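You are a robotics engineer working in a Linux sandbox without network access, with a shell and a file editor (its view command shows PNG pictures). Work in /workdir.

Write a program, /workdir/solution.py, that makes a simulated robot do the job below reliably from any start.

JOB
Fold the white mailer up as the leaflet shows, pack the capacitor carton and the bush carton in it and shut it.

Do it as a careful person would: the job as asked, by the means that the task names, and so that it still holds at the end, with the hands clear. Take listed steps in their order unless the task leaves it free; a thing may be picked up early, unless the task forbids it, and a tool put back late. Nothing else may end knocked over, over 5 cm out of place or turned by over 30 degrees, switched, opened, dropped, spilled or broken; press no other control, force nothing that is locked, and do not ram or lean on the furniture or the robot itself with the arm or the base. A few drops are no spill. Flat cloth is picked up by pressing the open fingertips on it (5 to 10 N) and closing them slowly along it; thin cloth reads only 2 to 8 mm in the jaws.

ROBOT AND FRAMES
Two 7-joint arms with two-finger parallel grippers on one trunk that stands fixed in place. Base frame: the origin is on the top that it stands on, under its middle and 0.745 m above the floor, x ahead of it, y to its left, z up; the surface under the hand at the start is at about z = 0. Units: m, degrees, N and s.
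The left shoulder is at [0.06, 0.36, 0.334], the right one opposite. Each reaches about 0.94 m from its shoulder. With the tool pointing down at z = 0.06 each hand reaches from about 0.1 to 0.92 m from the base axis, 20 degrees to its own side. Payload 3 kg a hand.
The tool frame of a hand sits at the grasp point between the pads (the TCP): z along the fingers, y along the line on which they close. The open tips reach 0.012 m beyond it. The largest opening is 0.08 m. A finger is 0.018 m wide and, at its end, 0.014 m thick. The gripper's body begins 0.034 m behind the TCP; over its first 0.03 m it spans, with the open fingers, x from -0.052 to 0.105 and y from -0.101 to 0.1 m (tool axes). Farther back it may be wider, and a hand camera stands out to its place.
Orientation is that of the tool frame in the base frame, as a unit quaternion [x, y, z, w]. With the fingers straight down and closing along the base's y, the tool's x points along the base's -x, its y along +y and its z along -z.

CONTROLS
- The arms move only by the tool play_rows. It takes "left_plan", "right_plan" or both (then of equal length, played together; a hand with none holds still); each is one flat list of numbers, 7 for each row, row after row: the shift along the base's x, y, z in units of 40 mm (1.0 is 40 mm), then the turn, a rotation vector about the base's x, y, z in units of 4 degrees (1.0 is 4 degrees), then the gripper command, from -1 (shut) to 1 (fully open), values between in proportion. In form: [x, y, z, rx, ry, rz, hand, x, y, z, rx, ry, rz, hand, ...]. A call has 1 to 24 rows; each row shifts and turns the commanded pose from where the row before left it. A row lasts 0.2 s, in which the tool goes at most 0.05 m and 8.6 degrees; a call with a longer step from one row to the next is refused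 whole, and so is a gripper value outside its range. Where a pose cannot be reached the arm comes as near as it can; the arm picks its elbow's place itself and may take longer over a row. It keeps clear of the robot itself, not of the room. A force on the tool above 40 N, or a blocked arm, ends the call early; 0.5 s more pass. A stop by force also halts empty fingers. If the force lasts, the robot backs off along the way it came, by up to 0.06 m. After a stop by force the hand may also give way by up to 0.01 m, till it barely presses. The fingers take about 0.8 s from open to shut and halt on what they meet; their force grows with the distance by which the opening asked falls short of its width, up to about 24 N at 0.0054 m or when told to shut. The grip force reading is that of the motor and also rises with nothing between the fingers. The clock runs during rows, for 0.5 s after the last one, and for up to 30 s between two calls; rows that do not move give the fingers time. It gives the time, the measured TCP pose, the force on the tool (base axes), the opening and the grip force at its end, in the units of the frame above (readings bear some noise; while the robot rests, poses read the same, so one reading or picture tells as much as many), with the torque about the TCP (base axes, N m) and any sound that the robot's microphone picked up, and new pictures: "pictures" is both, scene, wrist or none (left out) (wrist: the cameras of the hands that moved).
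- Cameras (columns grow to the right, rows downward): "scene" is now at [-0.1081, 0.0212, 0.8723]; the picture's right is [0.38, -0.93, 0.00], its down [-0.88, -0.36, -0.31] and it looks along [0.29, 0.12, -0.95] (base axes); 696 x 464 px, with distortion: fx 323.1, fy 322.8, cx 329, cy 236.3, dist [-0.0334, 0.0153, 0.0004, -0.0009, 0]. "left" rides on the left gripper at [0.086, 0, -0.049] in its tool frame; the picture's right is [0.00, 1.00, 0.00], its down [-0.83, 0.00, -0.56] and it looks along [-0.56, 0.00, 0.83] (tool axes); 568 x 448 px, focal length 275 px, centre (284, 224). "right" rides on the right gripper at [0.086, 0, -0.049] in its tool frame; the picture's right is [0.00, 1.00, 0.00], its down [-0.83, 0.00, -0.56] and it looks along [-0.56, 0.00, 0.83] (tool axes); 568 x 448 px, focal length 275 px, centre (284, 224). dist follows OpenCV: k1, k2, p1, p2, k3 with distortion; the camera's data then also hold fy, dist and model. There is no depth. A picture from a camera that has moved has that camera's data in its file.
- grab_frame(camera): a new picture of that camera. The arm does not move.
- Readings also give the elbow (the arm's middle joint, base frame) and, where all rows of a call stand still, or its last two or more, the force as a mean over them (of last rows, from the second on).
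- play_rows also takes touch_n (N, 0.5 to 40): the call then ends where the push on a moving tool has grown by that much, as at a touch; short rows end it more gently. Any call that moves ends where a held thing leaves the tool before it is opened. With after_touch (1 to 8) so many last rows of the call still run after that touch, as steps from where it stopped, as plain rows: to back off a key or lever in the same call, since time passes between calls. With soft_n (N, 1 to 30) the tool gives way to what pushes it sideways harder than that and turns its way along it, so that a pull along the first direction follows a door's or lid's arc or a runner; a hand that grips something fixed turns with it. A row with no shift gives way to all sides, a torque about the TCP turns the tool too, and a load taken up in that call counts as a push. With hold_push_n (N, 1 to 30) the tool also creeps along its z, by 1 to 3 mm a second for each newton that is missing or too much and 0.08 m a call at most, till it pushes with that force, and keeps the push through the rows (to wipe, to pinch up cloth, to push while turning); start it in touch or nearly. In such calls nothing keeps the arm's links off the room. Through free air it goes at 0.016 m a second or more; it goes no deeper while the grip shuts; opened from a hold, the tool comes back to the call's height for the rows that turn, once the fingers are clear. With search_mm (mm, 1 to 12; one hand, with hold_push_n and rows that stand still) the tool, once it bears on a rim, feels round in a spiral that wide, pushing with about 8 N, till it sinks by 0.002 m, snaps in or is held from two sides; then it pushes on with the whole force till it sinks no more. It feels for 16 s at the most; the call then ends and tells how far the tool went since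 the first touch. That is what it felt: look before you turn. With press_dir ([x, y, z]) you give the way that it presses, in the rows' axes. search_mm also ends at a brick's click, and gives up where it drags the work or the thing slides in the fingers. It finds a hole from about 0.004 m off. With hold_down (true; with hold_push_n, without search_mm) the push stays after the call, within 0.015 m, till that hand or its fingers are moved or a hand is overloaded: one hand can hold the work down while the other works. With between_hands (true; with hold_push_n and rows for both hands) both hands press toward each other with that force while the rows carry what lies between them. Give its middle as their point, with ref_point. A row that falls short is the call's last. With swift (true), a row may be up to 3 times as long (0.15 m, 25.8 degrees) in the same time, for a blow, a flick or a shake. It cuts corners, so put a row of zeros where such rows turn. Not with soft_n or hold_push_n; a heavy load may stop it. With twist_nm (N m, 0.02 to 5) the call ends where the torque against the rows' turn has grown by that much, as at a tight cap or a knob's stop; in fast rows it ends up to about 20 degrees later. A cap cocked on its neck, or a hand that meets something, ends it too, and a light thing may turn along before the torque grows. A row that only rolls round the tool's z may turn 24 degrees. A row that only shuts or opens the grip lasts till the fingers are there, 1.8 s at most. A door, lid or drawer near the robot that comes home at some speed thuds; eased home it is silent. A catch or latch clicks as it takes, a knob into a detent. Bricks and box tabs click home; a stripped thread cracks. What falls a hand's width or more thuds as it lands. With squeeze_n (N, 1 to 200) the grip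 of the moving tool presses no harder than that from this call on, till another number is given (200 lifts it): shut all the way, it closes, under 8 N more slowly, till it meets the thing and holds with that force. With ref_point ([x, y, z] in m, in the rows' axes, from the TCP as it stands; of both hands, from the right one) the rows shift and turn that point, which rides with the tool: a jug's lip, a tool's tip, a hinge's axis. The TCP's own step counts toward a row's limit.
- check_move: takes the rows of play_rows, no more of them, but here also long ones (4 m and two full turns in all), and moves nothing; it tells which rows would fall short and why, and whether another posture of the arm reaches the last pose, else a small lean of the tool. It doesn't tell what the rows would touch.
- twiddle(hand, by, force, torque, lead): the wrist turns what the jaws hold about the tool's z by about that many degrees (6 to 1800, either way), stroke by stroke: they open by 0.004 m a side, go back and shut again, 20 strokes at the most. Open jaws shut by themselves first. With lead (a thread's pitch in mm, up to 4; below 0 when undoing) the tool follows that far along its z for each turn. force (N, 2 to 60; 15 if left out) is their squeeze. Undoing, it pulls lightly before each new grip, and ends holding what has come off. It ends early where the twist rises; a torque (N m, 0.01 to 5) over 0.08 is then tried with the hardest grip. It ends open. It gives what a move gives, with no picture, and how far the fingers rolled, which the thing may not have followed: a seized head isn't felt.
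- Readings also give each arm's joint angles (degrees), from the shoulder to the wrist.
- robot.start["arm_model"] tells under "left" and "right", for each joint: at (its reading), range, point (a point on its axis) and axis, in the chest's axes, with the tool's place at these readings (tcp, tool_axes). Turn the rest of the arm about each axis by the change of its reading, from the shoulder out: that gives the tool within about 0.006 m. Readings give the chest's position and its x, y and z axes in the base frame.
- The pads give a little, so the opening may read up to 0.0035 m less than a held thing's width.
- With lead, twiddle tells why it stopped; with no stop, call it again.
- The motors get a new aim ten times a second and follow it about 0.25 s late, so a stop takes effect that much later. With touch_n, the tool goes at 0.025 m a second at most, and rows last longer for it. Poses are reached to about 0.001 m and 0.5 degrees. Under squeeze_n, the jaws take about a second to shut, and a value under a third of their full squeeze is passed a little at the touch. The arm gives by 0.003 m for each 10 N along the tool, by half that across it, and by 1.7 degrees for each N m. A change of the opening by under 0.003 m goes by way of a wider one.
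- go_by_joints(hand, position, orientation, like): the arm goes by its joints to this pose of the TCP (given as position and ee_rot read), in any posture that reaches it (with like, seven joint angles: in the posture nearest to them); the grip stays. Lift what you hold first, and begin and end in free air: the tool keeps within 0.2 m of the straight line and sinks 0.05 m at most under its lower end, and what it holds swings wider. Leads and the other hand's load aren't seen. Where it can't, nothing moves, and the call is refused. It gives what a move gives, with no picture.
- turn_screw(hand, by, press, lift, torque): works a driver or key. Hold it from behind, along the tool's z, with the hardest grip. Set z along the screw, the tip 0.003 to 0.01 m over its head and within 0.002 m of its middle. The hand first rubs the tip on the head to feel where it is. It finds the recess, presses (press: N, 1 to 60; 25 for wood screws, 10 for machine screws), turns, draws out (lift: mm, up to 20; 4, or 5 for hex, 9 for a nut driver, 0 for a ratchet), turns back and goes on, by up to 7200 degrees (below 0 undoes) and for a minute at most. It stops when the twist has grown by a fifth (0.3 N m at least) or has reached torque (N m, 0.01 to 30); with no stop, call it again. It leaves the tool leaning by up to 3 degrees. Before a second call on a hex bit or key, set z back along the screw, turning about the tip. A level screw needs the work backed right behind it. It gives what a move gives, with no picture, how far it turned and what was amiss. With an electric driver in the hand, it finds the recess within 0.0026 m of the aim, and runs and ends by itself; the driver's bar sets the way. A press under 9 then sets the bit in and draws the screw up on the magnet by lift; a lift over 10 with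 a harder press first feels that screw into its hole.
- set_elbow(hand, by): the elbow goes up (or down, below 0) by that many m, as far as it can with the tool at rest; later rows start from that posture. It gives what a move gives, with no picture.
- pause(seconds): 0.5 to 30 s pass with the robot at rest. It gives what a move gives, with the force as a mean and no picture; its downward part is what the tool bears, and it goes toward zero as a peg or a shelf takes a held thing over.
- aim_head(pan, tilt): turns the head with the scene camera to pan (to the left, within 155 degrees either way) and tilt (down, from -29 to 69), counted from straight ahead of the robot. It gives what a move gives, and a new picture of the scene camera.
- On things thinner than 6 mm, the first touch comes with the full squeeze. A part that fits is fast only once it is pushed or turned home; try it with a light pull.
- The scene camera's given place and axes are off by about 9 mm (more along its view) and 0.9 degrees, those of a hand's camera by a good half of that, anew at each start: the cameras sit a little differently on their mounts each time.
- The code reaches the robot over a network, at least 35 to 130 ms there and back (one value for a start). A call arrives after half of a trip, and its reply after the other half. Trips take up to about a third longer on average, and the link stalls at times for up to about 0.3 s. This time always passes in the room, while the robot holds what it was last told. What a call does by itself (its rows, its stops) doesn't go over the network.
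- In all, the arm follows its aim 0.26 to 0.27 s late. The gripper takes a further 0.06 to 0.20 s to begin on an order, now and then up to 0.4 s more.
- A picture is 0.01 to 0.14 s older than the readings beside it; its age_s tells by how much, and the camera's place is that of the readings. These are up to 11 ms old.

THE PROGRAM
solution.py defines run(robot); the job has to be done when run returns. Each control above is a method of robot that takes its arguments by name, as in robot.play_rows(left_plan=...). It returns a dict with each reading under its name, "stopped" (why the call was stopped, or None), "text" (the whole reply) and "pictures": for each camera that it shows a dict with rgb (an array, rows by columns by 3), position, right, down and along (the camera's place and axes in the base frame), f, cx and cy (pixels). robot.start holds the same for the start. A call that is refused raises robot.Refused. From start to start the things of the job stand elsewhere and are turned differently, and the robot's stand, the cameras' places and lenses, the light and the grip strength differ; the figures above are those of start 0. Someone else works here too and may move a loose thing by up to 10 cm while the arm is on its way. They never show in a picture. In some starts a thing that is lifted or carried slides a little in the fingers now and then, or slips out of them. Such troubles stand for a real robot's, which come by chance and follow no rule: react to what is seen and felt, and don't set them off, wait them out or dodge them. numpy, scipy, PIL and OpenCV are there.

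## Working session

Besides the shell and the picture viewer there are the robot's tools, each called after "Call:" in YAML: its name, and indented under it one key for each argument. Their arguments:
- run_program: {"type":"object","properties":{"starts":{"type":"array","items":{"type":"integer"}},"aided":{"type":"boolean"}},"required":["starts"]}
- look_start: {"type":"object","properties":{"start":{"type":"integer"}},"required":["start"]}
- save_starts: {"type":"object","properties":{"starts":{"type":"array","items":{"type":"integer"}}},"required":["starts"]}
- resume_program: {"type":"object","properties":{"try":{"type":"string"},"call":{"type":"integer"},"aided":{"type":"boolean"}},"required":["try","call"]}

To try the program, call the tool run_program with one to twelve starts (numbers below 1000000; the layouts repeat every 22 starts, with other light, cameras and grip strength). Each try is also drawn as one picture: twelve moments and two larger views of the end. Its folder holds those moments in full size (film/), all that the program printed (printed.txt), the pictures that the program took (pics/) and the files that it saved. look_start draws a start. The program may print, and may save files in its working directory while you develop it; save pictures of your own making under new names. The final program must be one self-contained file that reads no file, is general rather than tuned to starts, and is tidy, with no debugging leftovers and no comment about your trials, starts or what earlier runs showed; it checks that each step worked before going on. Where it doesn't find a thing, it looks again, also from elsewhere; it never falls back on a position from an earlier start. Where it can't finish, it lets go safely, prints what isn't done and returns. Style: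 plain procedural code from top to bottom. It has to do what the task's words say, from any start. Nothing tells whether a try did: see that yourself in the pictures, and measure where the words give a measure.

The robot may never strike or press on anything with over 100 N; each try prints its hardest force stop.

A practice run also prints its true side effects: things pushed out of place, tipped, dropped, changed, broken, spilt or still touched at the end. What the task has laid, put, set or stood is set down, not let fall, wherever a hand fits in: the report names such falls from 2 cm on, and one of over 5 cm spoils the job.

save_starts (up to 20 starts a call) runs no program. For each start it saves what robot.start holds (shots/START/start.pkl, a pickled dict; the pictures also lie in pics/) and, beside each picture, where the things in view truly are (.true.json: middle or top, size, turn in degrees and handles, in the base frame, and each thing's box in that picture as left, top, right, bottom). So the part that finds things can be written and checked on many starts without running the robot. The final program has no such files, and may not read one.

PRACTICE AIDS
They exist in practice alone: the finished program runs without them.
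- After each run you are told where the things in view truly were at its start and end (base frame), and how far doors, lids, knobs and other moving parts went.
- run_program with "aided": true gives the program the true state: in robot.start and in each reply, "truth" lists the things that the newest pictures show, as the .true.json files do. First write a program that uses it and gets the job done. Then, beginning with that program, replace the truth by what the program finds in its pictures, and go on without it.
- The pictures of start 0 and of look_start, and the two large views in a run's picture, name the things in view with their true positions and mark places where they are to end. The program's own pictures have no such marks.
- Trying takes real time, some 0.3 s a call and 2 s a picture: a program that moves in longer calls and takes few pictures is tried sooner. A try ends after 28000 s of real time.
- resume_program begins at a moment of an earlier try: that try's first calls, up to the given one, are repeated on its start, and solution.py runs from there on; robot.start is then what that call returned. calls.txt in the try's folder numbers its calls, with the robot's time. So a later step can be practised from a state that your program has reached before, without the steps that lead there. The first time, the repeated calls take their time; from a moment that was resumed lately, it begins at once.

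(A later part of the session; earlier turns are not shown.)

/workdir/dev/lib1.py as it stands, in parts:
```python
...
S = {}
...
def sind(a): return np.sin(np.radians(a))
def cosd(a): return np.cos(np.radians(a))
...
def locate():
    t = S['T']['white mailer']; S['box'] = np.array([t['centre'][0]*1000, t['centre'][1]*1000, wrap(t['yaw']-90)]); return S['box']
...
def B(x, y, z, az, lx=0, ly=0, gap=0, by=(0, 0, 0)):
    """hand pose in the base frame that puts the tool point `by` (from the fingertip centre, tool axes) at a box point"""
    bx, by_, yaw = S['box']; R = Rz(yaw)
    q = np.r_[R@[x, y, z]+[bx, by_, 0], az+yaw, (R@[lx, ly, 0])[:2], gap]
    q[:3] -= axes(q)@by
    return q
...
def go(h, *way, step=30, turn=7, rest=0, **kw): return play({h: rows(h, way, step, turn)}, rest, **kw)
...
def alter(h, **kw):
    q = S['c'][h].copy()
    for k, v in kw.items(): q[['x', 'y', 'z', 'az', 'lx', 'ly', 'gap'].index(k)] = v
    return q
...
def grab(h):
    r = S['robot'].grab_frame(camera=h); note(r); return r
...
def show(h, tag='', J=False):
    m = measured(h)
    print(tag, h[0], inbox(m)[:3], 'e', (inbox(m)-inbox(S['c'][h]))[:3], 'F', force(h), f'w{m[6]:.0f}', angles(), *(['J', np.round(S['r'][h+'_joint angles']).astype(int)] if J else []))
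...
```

```bash
cd /workdir && cat dev/lib1.py dev/s1.py && ls dev runs | head -80
```

```text
import numpy as np, json, pickle, time
from scipy.spatial.transform import Rotation as Rot
np.set_printoptions(precision=1, suppress=True, linewidth=220)
S = {}
AM = {'left': {'at': [2.14, -30.61, -0.38, 147.1, -0.21, 63.51, 1.91], 'range': [[-164.0, 164.0], [-99.0, 99.0], [-164.0, 164.0], [6.0, 174.0], [-164.0, 164.0], [-33.0, 179.0], [-209.0, 119.0]], 'point': [[0.06, 0.36, 0.0], [0.06, 0.36, 0.0], [-0.1008, 0.366, 0.272], [-0.0298, 0.3639, 0.314], [0.3505, 0.3515, 0.2165], [0.3505, 0.3515, 0.2165], [0.4384, 0.3486, 0.1095]], 'axis': [[0.0, 0.0, -1.0], [0.0373, 0.9993, 0.0], [0.5088, -0.019, -0.8607], [0.0316, 0.9995, -0.0033], [-0.8945, 0.0298, 0.4462], [0.0333, 0.9994, 0.0], [0.0001, 0.0, 1.0]], 'slides': [False, False, False, False, False, False, False], 'tcp': [0.4384, 0.3486, 0.0095], 'tool_axes': [[-1.0, 0.0001, 0.0001], [0.0001, 1.0, 0.0], [-0.0001, 0.0, -1.0]]}, 'right': {'at': [34.18, 1.69, 4.97, 120.91, -0.18, 57.41, 39.24], 'range': [[-164.0, 164.0], [-99.0, 99.0], [-164.0, 164.0], [6.0, 174.0], [-164.0, 164.0], [-33.0, 179.0], [-209.0, 119.0]], 'point': [[0.06, -0.36, 0.0], [0.06, -0.36, 0.0], [0.0677, -0.3548, 0.3159], [0.1316, -0.3027, 0.3135], [0.4168, -0.0701, 0.1762], [0.4168, -0.0701, 0.1762], [0.4849, -0.0144, 0.0692]], 'axis': [[0.0, 0.0, 1.0], [-0.5618, 0.8273, 0.0], [0.0243, 0.0165, 0.9996], [-0.6314, 0.7755, 0.0025], [0.6525, 0.533, -0.5386], [-0.6326, 0.7745, 0.0], [0.0001, 0.0, -1.0]], 'slides': [False, False, False, False, False, False, False], 'tcp': [0.4849, -0.0144, -0.0308], 'tool_axes': [[-1.0, -0.0001, -0.0001], [-0.0001, 1.0, 0.0], [0.0001, 0.0, -1.0]]}}
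HANDS = ('left', 'right')
SIDE = {'left': 1, 'right': -1}
TIP = 12.3
class Stop(Exception): pass
def run(robot):
    begin(robot)
    try: main()
    except Stop: pass
def sind(a): return np.sin(np.radians(a))
def cosd(a): return np.cos(np.radians(a))
def wrap(a): return (a+180) % 360-180
def Rz(a): return Rot.from_euler('z', a, degrees=True).as_matrix()
def axes(q): return Rot.from_rotvec([-q[5], q[4], 0], degrees=True).as_matrix()@Rz(q[3])@np.diag([1., -1, -1])
def tcp(q): return (np.asarray(q[:3])-axes(q)[:, 2]*TIP)/1000
def measured(h, near=None):
    r = S['r']; R = Rot.from_quat(r[h+'_ee_rot']).as_matrix(); up = -R[:, 2]
    lean = up[:2]/max(np.hypot(*up[:2]), 1e-9)*np.degrees(np.arctan2(np.hypot(*up[:2]), up[2]))
    x = Rot.from_rotvec([lean[1], -lean[0], 0], degrees=True).apply(R[:, 0])
    near = S['c'][h][3] if near is None else near
    return np.r_[np.array(r[h+'_position'])*1000+R[:, 2]*TIP, near+wrap(np.degrees(np.arctan2(x[1], x[0]))-near), lean, r[h+'_width']*1000]
def begin(robot):
    S['robot'] = robot; S['T'] = {}; S['model'] = robot.start.get('arm_model', AM)
    note(robot.start); S['r'] = robot.pause(seconds=0.5); note(S['r']); S['c'] = {}
    for h in HANDS:
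        j = S['r'][h+'_joint angles']
        S['c'][h] = measured(h, SIDE[h]*(180-j[0]-j[2]+j[4]+j[6]))
        if S['r'][h+'_finger_force'] > 4: S['c'][h][6] = 0
    locate()
def note(r):
    S['seen'] = set()
    for t in r.get('truth', []):
        n = t['name'].replace('white mailer ', ''); S['T'][n] = t; S['seen'].add(n)
def locate():
    t = S['T']['white mailer']; S['box'] = np.array([t['centre'][0]*1000, t['centre'][1]*1000, wrap(t['yaw']-90)]); return S['box']
NAMES = [('F', 'front wall'), ('B', 'back wall'), ('lid', 'lid'), ('tuck', 'tuck flap'), ('|+ fe', 'right front ear'), ('be', 'right back ear'), ('o', 'right outer wall'), ('t', 'right wall top'), ('i', 'right inner wall'), ('w', 'right lid wing'),
         ('|- fe', 'left front ear'), ('be', 'left back ear'), ('o', 'left outer wall'), ('t', 'left wall top'), ('i', 'left inner wall'), ('w', 'left lid wing')]
def angles():
    T = S['T']; m = T['white mailer']; out = []
    for a, n in NAMES:
        if n in S['seen'] and abs(T[n]['now']) > 0.6: out.append(f"{a}={T[n]['now']:.0f}")
        elif a[0] == '|': out.append(a[:2])
    return ' '.join(out)+f" @{np.array(m['centre'])*1000} {wrap(m['yaw']-90):.0f} tilt {m.get('tilt')}"+('' if 'white mailer' in S['seen'] else '?')
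def B(x, y, z, az, lx=0, ly=0, gap=0, by=(0, 0, 0)):
    """hand pose in the base frame that puts the tool point `by` (from the fingertip centre, tool axes) at a box point"""
    bx, by_, yaw = S['box']; R = Rz(yaw)
    q = np.r_[R@[x, y, z]+[bx, by_, 0], az+yaw, (R@[lx, ly, 0])[:2], gap]
    q[:3] -= axes(q)@by
    return q
def inbox(q):
    bx, by, yaw = S['box']; R = Rz(-yaw)
    return np.r_[R@(q[:3]-[bx, by, 0]), q[3]-yaw, (R@[q[4], q[5], 0])[:2], q[6]]
def rows(h, way, step=30, turn=7):
    q = S['c'][h]; out = []
    for w in way:
        w = np.asarray(w, float)
        ang = np.hypot(w[3]-q[3], np.hypot(*(w-q)[4:6]))
        n = int(max(1, np.ceil(np.linalg.norm(tcp(w)-tcp(q))*1000/step-1e-6), np.ceil(ang/turn)))
        out += [q+(w-q)*k/n for k in range(1, n+1)]; q = w
    return out
def play(paths, rest=0, **kw):
    n = max(len(v) for v in paths.values())+rest
    paths = {h: list(v)+[v[-1]]*(n-len(v)) for h, v in paths.items()}
    size = int(np.ceil(n/np.ceil(n/24)))
    for i in range(0, n, size):
        plans = {}
        for h, v in paths.items():
            flat = []
            for q in v[i:i+size]:
                q0 = S['c'][h]
                flat += [*((tcp(q)-tcp(q0))/0.04), *(Rot.from_matrix(axes(q)@axes(q0).T).as_rotvec(degrees=True)/4), np.clip(q[6]/40-1, -1, 1)]
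                S['c'][h] = np.array(q)
            plans[h+'_plan'] = [float(x) for x in flat]
        S['r'] = S['robot'].play_rows(**plans, **kw); note(S['r'])
        open('texts.txt','a').write(S['r']['text']+'\n====\n')
        odd = [l for l in S['r']['text'].split('\n') if any(w in l for w in ('short', 'sound', 'leant', 'click', 'heard', 'stopped'))]
        odd = [l[:200] for l in odd if 'as much as was asked' not in l]
        if odd: print('   !!', odd)
        if S['r']['stopped'] or 'out of reach' in S['r']['text']:
            if 'out of reach' in S['r']['text'] or 'blocked' in S['r']['text']:
                for h in paths: show(h, f"ABORT at {measured(h)}", True)
                raise Stop
            for h in paths: S['c'][h][:6] = measured(h)[:6]
            return False
    return True
def go(h, *way, step=30, turn=7, rest=0, **kw): return play({h: rows(h, way, step, turn)}, rest, **kw)
def up(q, z):
    q = np.array(q); q[2] = z; return q
def alter(h, **kw):
    q = S['c'][h].copy()
    for k, v in kw.items(): q[['x', 'y', 'z', 'az', 'lx', 'ly', 'gap'].index(k)] = v
    return q
def joints(h, q, like=None):
    kw = {} if like is None else {'like': [float(v) for v in like]}
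    S['r'] = S['robot'].go_by_joints(hand=h, position=[float(v) for v in tcp(q)], orientation=[float(v) for v in Rot.from_matrix(axes(q)).as_quat()], **kw); note(S['r'])
    S['c'][h][:6] = q[:6]
    if S['r']['stopped']: print('   !!', S['r']['stopped']); S['c'][h][:6] = measured(h)[:6]
def grab(h):
    r = S['robot'].grab_frame(camera=h); note(r); return r
def force(h): return Rz(-S['box'][2])@np.array(S['r'].get(h+'_mean force', S['r'][h+'_ft_force']))
def show(h, tag='', J=False):
    m = measured(h)
    print(tag, h[0], inbox(m)[:3], 'e', (inbox(m)-inbox(S['c'][h]))[:3], 'F', force(h), f'w{m[6]:.0f}', angles(), *(['J', np.round(S['r'][h+'_joint angles']).astype(int)] if J else []))
def forward(h, j):
    m = S['model'][h]; R = np.eye(3); t = np.zeros(3)
    for a, p, at, v in zip(m['axis'], m['point'], m['at'], j):
        Q = Rot.from_rotvec(R@a*(v-at), degrees=True).as_matrix(); p = R@p+t
        R, t = Q@R, Q@(t-p)+p
    return R@m['tcp']+t+S['r']['chest position'], R@np.array(m['tool_axes']).T
def posture(h, j, az):
    p, R = forward(h, j)
    S['r'] = S['robot'].go_by_joints(hand=h, position=[float(v) for v in p], orientation=[float(v) for v in Rot.from_matrix(R).as_quat()], like=[float(v) for v in j]); note(S['r'])
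    if S['r']['stopped']: print('   !!', S['r']['stopped'])
    S['c'][h][:6] = measured(h, az)[:6]
def slot(s, f, z, gap): return B(0, 81*s, z, 90*f, ly=-35*f, gap=gap, by=(-9,0,0))
def place(goals, s=1, f=1):
    h='left'; locate()
    go(h, slot(s,f,120,41)); go(h, slot(s,f,7,41), step=20); go(h, slot(s,f,-0.5,41), step=1.5, rest=1); go(h, slot(s,f,-0.5,0), rest=3, squeeze_n=200); show(h,'slot',True)
    way=[]
    for g in goals:
        b0=S['box'].copy(); d=np.array(g)-b0; n=int(max(np.hypot(*d[:2])/12, abs(d[2])/4))+1
        for k in range(1,n+1): S['box']=b0+d*k/n; way.append(slot(s,f,0.3,0))
    go(h,*way,rest=2); show(h,'placed',True)
    go(h, slot(s,f,0.3,41), rest=1); go(h, slot(s,f,8,41), step=3); go(h, slot(s,f,60,41)); locate()
dev:
kin.py
layouts.py
lib0.py
lib1.py
mont.py
post.py
s1.py
vis.py

runs:
003_start0
004_start0
005_start0
006_start0
007_start0
008_start0
009_start0
010_start0
011_start0
012_start0
013_start0
014_start0
015_start0
016_start0
017_start0
018_start0
019_start0
020_start0
021_start0
022_start0
023_start0
024_start0
025_start0
```

```bash
cd /workdir && cat solution.py | tail -60; ls start0/pics; ls shots/0 shots/0/pics; cat dev/vis.py dev/mont.py
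```

```text
        if S['r']['stopped'] or 'out of reach' in S['r']['text']:
            if 'out of reach' in S['r']['text'] or 'blocked' in S['r']['text']:
                for h in paths: show(h, f"ABORT at {measured(h)}", True)
                raise Stop
            for h in paths: S['c'][h][:6] = measured(h)[:6]
            return False
    return True
def go(h, *way, step=30, turn=7, rest=0, **kw): return play({h: rows(h, way, step, turn)}, rest, **kw)
def up(q, z):
    q = np.array(q); q[2] = z; return q
def alter(h, **kw):
    q = S['c'][h].copy()
    for k, v in kw.items(): q[['x', 'y', 'z', 'az', 'lx', 'ly', 'gap'].index(k)] = v
    return q
def joints(h, q, like=None):
    kw = {} if like is None else {'like': [float(v) for v in like]}
    S['r'] = S['robot'].go_by_joints(hand=h, position=[float(v) for v in tcp(q)], orientation=[float(v) for v in Rot.from_matrix(axes(q)).as_quat()], **kw); note(S['r'])
    S['c'][h][:6] = q[:6]
    if S['r']['stopped']: print('   !!', S['r']['stopped']); S['c'][h][:6] = measured(h)[:6]
def grab(h):
    r = S['robot'].grab_frame(camera=h); note(r); return r
def force(h): return Rz(-S['box'][2])@np.array(S['r'].get(h+'_mean force', S['r'][h+'_ft_force']))
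def show(h, tag='', J=False):
    m = measured(h)
    print(tag, h[0], inbox(m)[:3], 'e', (inbox(m)-inbox(S['c'][h]))[:3], 'F', force(h), f'w{m[6]:.0f}', angles(), *(['J', np.round(S['r'][h+'_joint angles']).astype(int)] if J else []))
def forward(h, j):
    m = S['model'][h]; R = np.eye(3); t = np.zeros(3)
    for a, p, at, v in zip(m['axis'], m['point'], m['at'], j):
        Q = Rot.from_rotvec(R@a*(v-at), degrees=True).as_matrix(); p = R@p+t
        R, t = Q@R, Q@(t-p)+p
    return R@m['tcp']+t+S['r']['chest position'], R@np.array(m['tool_axes']).T
def posture(h, j, az):
    p, R = forward(h, j)
    S['r'] = S['robot'].go_by_joints(hand=h, position=[float(v) for v in p], orientation=[float(v) for v in Rot.from_matrix(R).as_quat()], like=[float(v) for v in j]); note(S['r'])
    if S['r']['stopped']: print('   !!', S['r']['stopped'])
    S['c'][h][:6] = measured(h, az)[:6]
def slot(s, f, z, gap): return B(0, 81*s, z, 90*f, ly=-35*f, gap=gap, by=(-9,0,0))
def place(goals, s=1, f=1):
    h='left'; locate()
    go(h, slot(s,f,120,41)); go(h, slot(s,f,7,41), step=20); go(h, slot(s,f,-0.5,41), step=1.5, rest=1); go(h, slot(s,f,-0.5,0), rest=3, squeeze_n=200); show(h,'slot',True)
    way=[]
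    for g in goals:
        b0=S['box'].copy(); d=np.array(g)-b0; n=int(max(np.hypot(*d[:2])/12, abs(d[2])/4))+1
        for k in range(1,n+1): S['box']=b0+d*k/n; way.append(slot(s,f,0.3,0))
    go(h,*way,rest=2); show(h,'placed',True)
    go(h, slot(s,f,0.3,41), rest=1); go(h, slot(s,f,8,41), step=3); go(h, slot(s,f,60,41)); locate()
def main():
    A,H='left','right'
    go(A, B(100,200,150,90,gap=80))
    go(H, [330,-100,200,-160,0,0,80], B(-20,-30,60,-180,gap=80), B(-85,-30,7,-180,gap=80)); go(H, B(-85,-30,-5.5,-180,gap=80), step=1.2, rest=2); show(H,'hold',True)
    P=lambda x,z,lx,gap=80: np.r_[B(x,25,z,90,lx=lx,by=(0,40,0))[:6],gap]
    go(A, P(115,100,2), P(115,8,2)); go(A, P(115,0.3,2), step=1.2, rest=2); show(A,'down',True)
    grab('scene')
    for sq,step in ((9,5),(14,5)):
        go(A, P(115,0.3,2,0), rest=2, squeeze_n=sq); show(A,'squeeze'); print(S['r']['left_finger_force'])
        go(A, P(115,12,-5,0), P(115,35,-5,0), step=step); show(A,'up')
        if S['r']['left_width']>0.01: go(A, P(105,52,-5,0), step=step); show(A,'up')
        go(A, P(115,52,0), rest=3); show(A,'rest')
        if S['T']['front wall']['now']>3: break
        locate(); go(A, P(115,8,2)); go(A, P(115,0.3,2), step=1.2, rest=2)
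000_left.json
000_left.png
000_right.json
000_right.png
000_scene.json
000_scene.png
shots/0:
pics
start.pkl

shots/0/pics:
000_left.json
000_left.png
000_left.true.json
000_right.json
000_right.png
000_right.true.json
000_scene.json
000_scene.png
000_scene.true.json
import numpy as np, json, cv2
from PIL import Image
from scipy.spatial.transform import Rotation as Rot
def load(f):
    c=json.load(open(f.replace('.png','.json'))); c={k:(np.array(v) if isinstance(v,list) else v) for k,v in c.items()}
    c['rgb']=np.array(Image.open(f).convert('RGB')); return c
def project(c,P):
    d=P-c['position']; z=d@c['along']; x=d@c['right']/z; y=d@c['down']/z
    if 'dist' in c:
        k1,k2,p1,p2,k3=c['dist']; r=x*x+y*y; s=1+k1*r+k2*r*r+k3*r**3
        x,y=x*s+2*p1*x*y+p2*(r+2*x*x), y*s+p1*(r+2*y*y)+2*p2*x*y
    return np.stack([np.where(z>0,c['cx']+c['f']*x,-99), c['cy']+c.get('fy',c['f'])*y],-1)
def rect(c,o,ex,ey,xr,yr,res,grid=0.01,off=0.5):
    xs=np.arange(xr[0],xr[1],res); ys=np.arange(yr[1],yr[0],-res)
    P=np.asarray(o)+xs[None,:,None]*np.asarray(ex)+ys[:,None,None]*np.asarray(ey)
    uv=(project(c,P)-off).astype(np.float32)
    im=cv2.remap(c['rgb'],uv[...,0],uv[...,1],cv2.INTER_CUBIC)
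    if grid:
        ov=im.copy()
        for k in range(int(np.ceil(xr[0]/grid)),int(xr[1]/grid)+1):
            X=int(round((k*grid-xr[0])/res)); cv2.line(ov,(X,0),(X,len(ys)),(0,90,255),1)
            if k%2==0: cv2.putText(im,f'{k*grid*1000:.0f}',(X+1,12),0,0.4,(255,0,0)); cv2.putText(ov,f'{k*grid*1000:.0f}',(X+1,12),0,0.4,(255,0,0))
        for k in range(int(np.ceil(yr[0]/grid)),int(yr[1]/grid)+1):
            Y=int(round((yr[1]-k*grid)/res)); cv2.line(ov,(0,Y),(len(xs),Y),(0,90,255),1)
            if k%2==0: cv2.putText(im,f'{k*grid*1000:.0f}',(1,Y-1),0,0.4,(255,0,0)); cv2.putText(ov,f'{k*grid*1000:.0f}',(1,Y-1),0,0.4,(255,0,0))
        im=cv2.addWeighted(im,0.72,ov,0.28,0)
    return im
import sys, glob
from PIL import Image, ImageDraw
out=sys.argv[1]; cols=int(sys.argv[2]); sc=float(sys.argv[3]); fs=sys.argv[4:]
ims=[Image.open(f).convert('RGB') for f in fs]
ims=[im.resize((int(im.width*sc),int(im.height*sc)),Image.LANCZOS) for im in ims]
w=max(i.width for i in ims); h=max(i.height for i in ims)
W=Image.new('RGB',(w*cols,h*((len(ims)+cols-1)//cols)))
for j,(im,f) in enumerate(zip(ims,fs)):
    ImageDraw.Draw(im).text((3,3),f.split('/')[-1],fill=(255,0,0))
    W.paste(im,((j%cols)*w,(j//cols)*h))
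W.save(out)
```

View /workdir/start0/pics/000_scene.png

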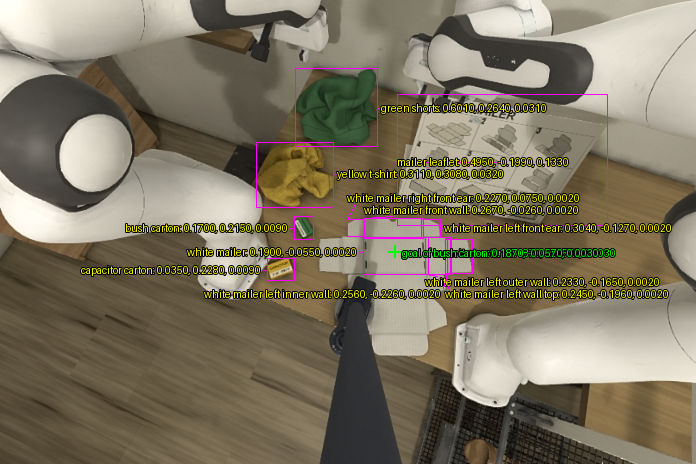

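```bash
cd /workdir && ls runs/023_start0 runs/023_start0/film; cat runs/023_start0/calls.txt | head -40; cat runs/023_start0/printed.txt | head -40; cat dev/post.py; cat dev/kin.py
```

```text
runs/023_start0:
calls.txt
film
film.png
pics
printed.txt
solution.py
texts.txt

runs/023_start0/film:
00_0s.png
01_6s.png
02_13s.png
03_19s.png
04_24s.png
05_30s.png
06_36s.png
07_40s.png
08_47s.png
09_52s.png
10_58s.png
11_59s.png
1 1.0 s pause
2 6.4 s play_rows
3 8.6 s go_by_joints
4 13.1 s go_by_joints
5 14.2 s play_rows
6 18.5 s play_rows
7 20.3 s play_rows
8 22.1 s play_rows
9 23.6 s play_rows
10 25.0 s play_rows
11 26.1 s play_rows
12 27.3 s play_rows
13 28.2 s play_rows
14 30.0 s play_rows
15 32.4 s play_rows
16 33.2 s play_rows
17 36.4 s play_rows
18 37.9 s play_rows
19 40.2 s play_rows
20 40.3 s grab_frame
21 46.7 s play_rows
22 48.4 s play_rows
23 49.5 s play_rows
24 50.9 s play_rows
25 52.4 s play_rows
26 54.2 s play_rows
27 56.0 s play_rows
28 57.8 s play_rows
29 59.1 s play_rows
 r [ -58.4 -380.1   49.7] e [ 1.3 -1.3 -0.3] F [-0.2  0.8  0.5] w80 |+ |- @[190. -55.   2.] 21 tilt 0 J [  -8   12  -16  156 -165  -13   52]
slot l [ 1.8 87.9  5.9] e [ 1.8 -0.5  1.3] F [-0.2  0.2  0.2] w32 |+ |- @[191. -55.   2.] 21 tilt 0 J [ 40  30  29 137 -17  53  16]
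placed l [ 2.3 88.1  6.3] e [ 2.3 -0.3  0.9] F [-0.  -0.2  0.1] w32 |+ |- @[202. -74.   2.] 25 tilt 0 J [ 41  32  29 133 -15  55  18]
above r [   0.7 -179.6   33.3] e [0.7 0.4 3.3] F [-0.4  0.4 -0.4] w70 |+ |- @[202. -74.   2.] 25 tilt 0 J [  44   18  -23  152 -149  -13   56]
hold r [   0.  -180.1    2.7] e [ 0.  -0.1  8.2] F [-1.4 -0.8 29.9] w70 |+ |- @[202. -74.   2.] 25 tilt 0 J [  29   23  -10  152 -144   -7   48]
down l [ 75.1 -59.    1.6] e [ 0.  -1.  -0.4] F [-0.3  0.4  2. ] w80 |+ |- @[202. -74.   2.] 25 tilt 0 J [ 39  33  19 131 -26  20  15]
squeeze l [ 77.6 -58.7   1.8] e [ 2.6 -0.7 -0.2] F [4.4 0.3 2.7] w66 |+ |- i=1 @[202. -75.   2.] 25 tilt 0
3.3
5 l [ 78.  -58.4   3.4] e [ 3.  -0.4 -0.9] F [6.7 0.1 2.5] w65 F=3 |+ |- t=-1 i=1 @[201. -75.   2.] 25 tilt 0
10 l [ 77.9 -58.3   5.7] e [ 2.8 -0.3 -1.5] F [ 5.6 -0.3  2.4] w64 F=7 |+ |- t=-1 i=1 @[201. -75.   2.] 25 tilt 0
16 l [ 75.9 -59.   10.3] e [ 0.6 -1.  -0.5] F [0.1 0.2 0.2] w51 |+ |- t=-1 i=1 @[201. -75.   2.] 25 tilt 0
25 l [ 75.6 -58.7  19.4] e [ 0.3 -0.7 -0.4] F [-0.  -0.1  0.1] w29 |+ |- t=-1 i=1 @[201. -75.   2.] 25 tilt 0
35 l [ 75.5 -58.9  30. ] e [ 0.1 -0.9  0.2] F [0.1 0.2 0. ] w0 |+ |- t=-1 i=1 @[201. -75.   2.] 25 tilt 0
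45 l [ 75.6 -57.9  39.6] e [ 0.5  0.1 -1.9] F [-0.2 -0.1  0.5] w0 |+ |- t=-1 i=1 @[201. -75.   2.] 25 tilt 0
52 l [ 75.9 -58.7  51.6] e [ 0.9 -0.7 -0.4] F [-0.2  0.5 -0. ] w0 |+ |- t=-1 i=1 @[201. -75.   2.] 25 tilt 0
rest l [ 74.1 -58.6  69.7] e [-0.9 -0.6 -0.3] F [0.2 0.2 0.2] w80 |+ |- t=-1 i=1 @[201. -75.   2.] 25 tilt 0
import sys; sys.path.insert(0,'/workdir/dev')
from kin import *
exec(open('/workdir/dev/lib1.py').read())
def sols(h,q,n=60,seed=0):
    rng=np.random.default_rng(seed); out=[]
    p,R=tcp(q),axes(q); sh=np.array([.06,.36*SIDE[h]]); az=-SIDE[h]*np.degrees(np.arctan2(*(p[:2]-sh)[::-1]))
    for j5 in range(-160,161,20):
        best=None
        for k in range(6):
            q0=[az+rng.normal()*20,10+rng.normal()*15,rng.normal()*15,150,j5,rng.normal()*20,rng.uniform(-200,110)]
            j,e,P=ik(h,p,R,q0,w=[1,1,1,1,0,1,1])
            c=abs(j[2])+abs(j[1]-10)
            if e<1e-3 and P[3][2]>0.4 and (best is None or c<best[0]): best=(c,j,P)
        if best: print('  ',np.round(best[1]).astype(int),'elbow',np.round(best[2][3]*1000),'wrist',np.round(best[2][4]*1000))
if __name__=='__main__':
    for a in sys.argv[2:]:
        q=np.array(eval(a),float); print(q); sols(sys.argv[1],np.r_[q,np.zeros(7-len(q))])
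import numpy as np, pickle
from scipy.spatial.transform import Rotation as Rot
AM = pickle.load(open('/workdir/shots/0/start.pkl','rb'))['arm_model']
CH = np.array([0,0,0.334])
def rodr(a,t):
    K=np.array([[0,-a[2],a[1]],[a[2],0,-a[0]],[-a[1],a[0],0]]); return np.eye(3)+np.sin(t)*K+(1-np.cos(t))*K@K
MOD={h:dict(at=np.radians(m['at']),rng=np.radians(m['range']),pt=np.array(m['point'])+CH,ax=np.array(m['axis'])/np.linalg.norm(m['axis'],axis=1)[:,None],tcp=np.array(m['tcp'])+CH,R=np.array(m['tool_axes']).T) for h,m in AM.items()}
def fk(h,q):
    m=MOD[h]; R=np.eye(3); t=np.zeros(3); P=[];A=[]
    for i in range(7):
        p=R@m['pt'][i]+t; a=R@m['ax'][i]; P.append(p); A.append(a)
        Q=rodr(a,q[i]-m['at'][i]); R=Q@R; t=Q@(t-p)+p
    return R@m['tcp']+t,R@m['R'],np.array(P),np.array(A)
def ik(h,p,R,q0,w=None,it=60,pull=0.0,pref=None):
    m=MOD[h]; q=np.radians(np.array(q0,float)); w=np.ones(7) if w is None else np.array(w,float)
    for k in range(it):
        p1,R1,P,A=fk(h,q); e=np.r_[p-p1,0.3*Rot.from_matrix(R@R1.T).as_rotvec()]
        if np.linalg.norm(e)<2e-5 and (pull==0 or k>it*0.6): break
        J=np.vstack([np.cross(A,p1-P).T,0.3*A.T])*w
        Ji=J.T@np.linalg.inv(J@J.T+1e-5*np.eye(6)); d=Ji@e
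        if pull and k<it*0.6: d+=(np.eye(7)-Ji@J)@(pull*(np.radians(pref)-q))
        d*=w; d*=min(1,0.3/np.abs(d).max())
        q=np.clip(q+d,m['rng'][:,0],m['rng'][:,1])
    return np.degrees(q),np.linalg.norm(e),P
def unit(v):
    v = np.asarray(v, float); return v/np.linalg.norm(v)
def frame(z, x):
    z = unit(z); x = np.asarray(x, float); x = unit(x - z*(x@z)); return np.column_stack([x, np.cross(z, x), z])
def rot(axis, deg): return rodr(unit(axis),np.radians(deg))
```

```bash
cd /workdir && cat dev/lib1.py dev/s1.py > solution.py; cat >> solution.py <<'EOF'
def main():
    A,H='left','right'
    go(A, alter(A,z=120), [400,150,200,115,0,0,80])
    go(H, alter(H,z=40), [283,-300,40,-80,0,0,70],[283,-360,45,-90,0,0,70])
    print(S['r']['right_joint angles'])
def main():
    A,H='left','right'
    go(A, [400,150,200,115,0,0,80])
    go(H, [330,-100,200,-160,0,0,80], B(-20,-30,60,-180,gap=80), B(-85,-30,7,-180,gap=80)); go(H, B(-85,-30,-5.5,-180,gap=80), step=1.2, rest=2); show(H,'hold',True)
    P=lambda x,z,lx,gap=80: np.r_[B(x,25,z,90,lx=lx,by=(0,40,0))[:6],gap]
    go(A, P(115,100,2), P(115,8,2)); go(A, P(115,0.3,2), step=1.2, rest=2); show(A,'down',True)
    grab('scene')
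    for sq,step in ((9,5),(14,5)):
        go(A, P(115,0.3,2,0), rest=2, squeeze_n=sq); show(A,'squeeze'); print(S['r']['left_finger_force'])
        go(A, P(115,12,-5,0), P(115,35,-5,0), step=step); show(A,'up')
        if S['r']['left_width']>0.01: go(A, P(105,52,-5,0), step=step); show(A,'up')
        go(A, P(115,52,0), rest=3); show(A,'rest')
        if S['T']['front wall']['now']>3: break
        locate(); go(A, P(115,8,2)); go(A, P(115,0.3,2), step=1.2, rest=2)
EOF
```

```text
(no output)
```

Call:
run_program:
  starts: [0]
  aided: true

```text
start 0: the program ran to its end; ended at 43 s after 18 calls; force stops 0; side effects: spares mailer back is still touched; picture: runs/026_start0/film.png
truly, at the start (base frame, m): white mailer middle [0.19, -0.055, 0.002], turned 111.0 degrees; capacitor carton middle [0.035, 0.228, 0.009], turned -47.0 degrees; white mailer inside top [0.187, -0.057, 0.003], turned 111.0 degrees; bush carton middle [0.17, 0.215, 0.009], turned -129.0 degrees; mailer leaflet middle [0.495, -0.199, 0.133], turned -80.0 degrees; yellow t-shirt middle [0.311, 0.308, 0.032], its own corners (two of the hem, then the upper outer ends) [[0.29, 0.365, 0.001], [0.337, 0.315, 0.001], [0.301, 0.202, 0.004], [0.275, 0.28, 0.001]], the middle of its top edge [0.278, 0.293, 0.059], 18% lying open; switch base leaflet middle [0.579, 0.662, 0.468], turned -90.0 degrees; green shorts middle [0.601, 0.264, 0.031], its own corners (two of the hem, then the upper outer ends) [[0.638, 0.233, 0.001], [0.675, 0.33, 0.002], [0.484, 0.33, 0.002], [0.559, 0.211, 0.002]], the middle of its top edge [0.5, 0.178, 0.001], 22% lying open; white mailer left front ear middle [0.304, -0.127, 0.002], turned to -0.0 degrees (shut 90.0, open 0.0);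 white mailer front wall middle [0.267, -0.026, 0.002], turned to 0.0 degrees (shut 90.0, open 0.0); white mailer right front ear middle [0.227, 0.075, 0.002], turned to -0.0 degrees (shut 90.0, open 0.0); white mailer left outer wall middle [0.233, -0.165, 0.002], turned to -0.0 degrees (shut 90.0, open 0.0); white mailer left wall top middle [0.245, -0.196, 0.002], turned to 0.0 degrees (shut 90.0, open 0.0); white mailer left inner wall middle [0.256, -0.226, 0.002], turned to 0.0 degrees (shut 90.0, open 0.0)
truly, at the end (base frame, m): white mailer middle [0.187, -0.056, 0.002], turned 112.0 degrees; capacitor carton middle [0.035, 0.228, 0.009], turned -47.0 degrees; white mailer inside top [0.183, -0.057, 0.003], turned 112.0 degrees; bush carton middle [0.17, 0.215, 0.009], turned -129.0 degrees; white mailer front wall middle [0.262, -0.025, 0.002], turned to -0.1 degrees (shut 90.0, open 0.0); white mailer back wall middle [0.111, -0.087, 0.001], turned to 0.1 degrees (shut 90.0, open 0.0); white mailer left back ear middle [0.153, -0.186, 0.002], turned to 0.3 degrees (shut 90.0, open 0.0); white mailer lid middle [0.036, -0.117, 0.002], turned to 0.1 degrees (shut 90.0, open 0.0); white mailer left lid wing middle [0.073, -0.209, 0.002], turned to 0.4 degrees (shut 90.0, open 0.0); white mailer right outer wall middle [0.142, 0.054, 0.002], turned to 0.4 degrees (shut 90.0, open 0.0); white mailer left outer wall middle [0.231, -0.165, 0.002], turned to 0.5 degrees (shut 90.0, open 0.0); white mailer left front ear middle [0.302, -0.125, 0.002], turned to 0.0 degrees (shut 90.0, open 0.0); white mailer right back ear middle [0.071, 0.014, 0.002], turned to 0.1 degrees (shut 90.0, open 0.0); white mailer right wall top middle [0.129, 0.084, 0.002], turned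 to -0.0 degrees (shut 90.0, open 0.0); white mailer right lid wing middle [-0.001, -0.026, 0.002], turned to 0.1 degrees (shut 90.0, open 0.0); white mailer tuck flap middle [-0.035, -0.146, 0.002], turned to -0.0 degrees (shut 90.0, open 0.0)
truly, parts that move: white mailer left front ear turns from 90 (shut) to 0 (open) degrees: -0 at the start, -0 to -0 on the way, 0 at the end; white mailer front wall turns from 90 (shut) to 0 (open) degrees: 0 at the start, -0.1 to 0.8 on the way, -0.1 at the end; white mailer right front ear turns from 90 (shut) to 0 (open) degrees: -0 at the start, -0 to -0 on the way, -0 at the end; white mailer left outer wall turns from 90 (shut) to 0 (open) degrees: -0 at the start, -0 to 0.6 on the way, 0.5 at the end; white mailer left wall top turns from 90 (shut) to 0 (open) degrees: 0 at the start, 0 to 0 on the way, -0 at the end; white mailer left inner wall turns from 90 (shut) to 0 (open) degrees: 0 at the start, 0 to 0 on the way, -0 at the end; white mailer right outer wall turns from 90 (shut) to 0 (open) degrees: -0 at the start, -0 to 0.5 on the way, 0.4 at the end; white mailer right wall top turns from 90 (shut) to 0 (open) degrees: 0 at the start, 0 to 0 on the way, -0 at the end
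hold r [-85.2 -29.1   2.7] e [-0.2  0.9  8.2] F [-1.1 -0.1 28.4] w80 |+ |- @[190. -55.   2.] 21 tilt 0 J [ 96  20 -31 173 -46 -14  91]
down l [75.2 25.5  2.2] e [0.2 0.5 0.5] F [-0.1 -0.5  0.1] w80 |+ |- @[190. -55.   2.] 21 tilt 0 J [ 47  23  10 150 -16   8   4]
squeeze l [80.2 25.5  2.5] e [5.2 0.5 0.8] F [11.   2.4  0.3] w60 |+ |- @[189. -55.   2.] 21 tilt 0
7.8
up l [74.8 25.5 33. ] e [-0.3  0.5  1.4] F [-0.2 -1.3  0.8] w45 |+ |- @[189. -55.   2.] 22 tilt 0
up l [64.4 24.7 50.7] e [-0.7 -0.3  2.2] F [0.1 0.2 0.9] w18 |+ |- @[189. -55.   2.] 22 tilt 0
rest l [75.4 24.8 53.4] e [ 0.4 -0.2  1.4] F [ 0.2 -0.2  0.1] w80 |+ |- @[189. -55.   2.] 22 tilt 0
squeeze l [83.6 25.3  2.4] e [8.6 0.3 0.7] F [19.2  3.7  0.6] w46 F=1 |+ |- @[185. -56.   2.] 23 tilt 0
12.3
up l [75.7 24.5 32.3] e [ 0.6 -0.5  0.8] F [-0.1 -0.2  0.1] w10 |+ |- @[186. -56.   2.] 22 tilt 0
rest l [74.9 25.6 53.2] e [-0.1  0.6  1.2] F [-0.2 -0.   0.3] w80 |+ |- @[187. -56.   2.] 22 tilt 0
```

```bash
cd /workdir && cat > dev/s2.py <<'EOF'
def pry(h, hinge, out, L, az, top=30, sq=12, back=15, press=7.5, step=3, name=None, stops=()):
    """one-handed lift: hinge=(x,y) box, out=direction deg, L flap length; az=out+-90"""
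    e=np.array([cosd(out),sind(out)]); s=np.sign(sind(az-out))
    d=back+14
    def P(lam,z,w,gap):
        return B(*(np.array(hinge)-d*e),z,az,*(-lam*e),gap=gap,by=(0,-s*(w/2+14),0))
    W=lambda lam: d*cosd(lam)+np.sqrt(L*L-(d*sind(lam))**2)-14
    go(h,P(0,70,80,80)); go(h,P(0,8,80,80)); 
    go(h,P(0,3-press,80,80),step=1.5,rest=1); show(h,'press',True)
    go(h,P(0,3-press,W(0),0),step=1,rest=2,squeeze_n=sq); show(h,'sq')
    a=0
    for b in (*stops,top):
        go(h,*[P(l,3-press,W(l),0) for l in np.linspace(a,b,int(np.ceil((b-a)/step))+1)[1:]]); show(h,f'tilt {b} W{W(b):.0f}'); a=b
    q=S['c'][h].copy(); q[2]+=press+3; q[6]=80
    go(h,q,rest=2); show(h,'open',True)
    go(h,P(0,70,80,80)); show(h,'rest')
EOF
cat dev/lib1.py dev/s1.py dev/s2.py > solution.py; cat >> solution.py <<'EOF'
def main():
    A,H='left','right'
    go(H,[400,-480,330,-180,0,0,80])
    pry(A,(52.5,-35),0,58.5,90)
EOF
```

```text
(no output)
```

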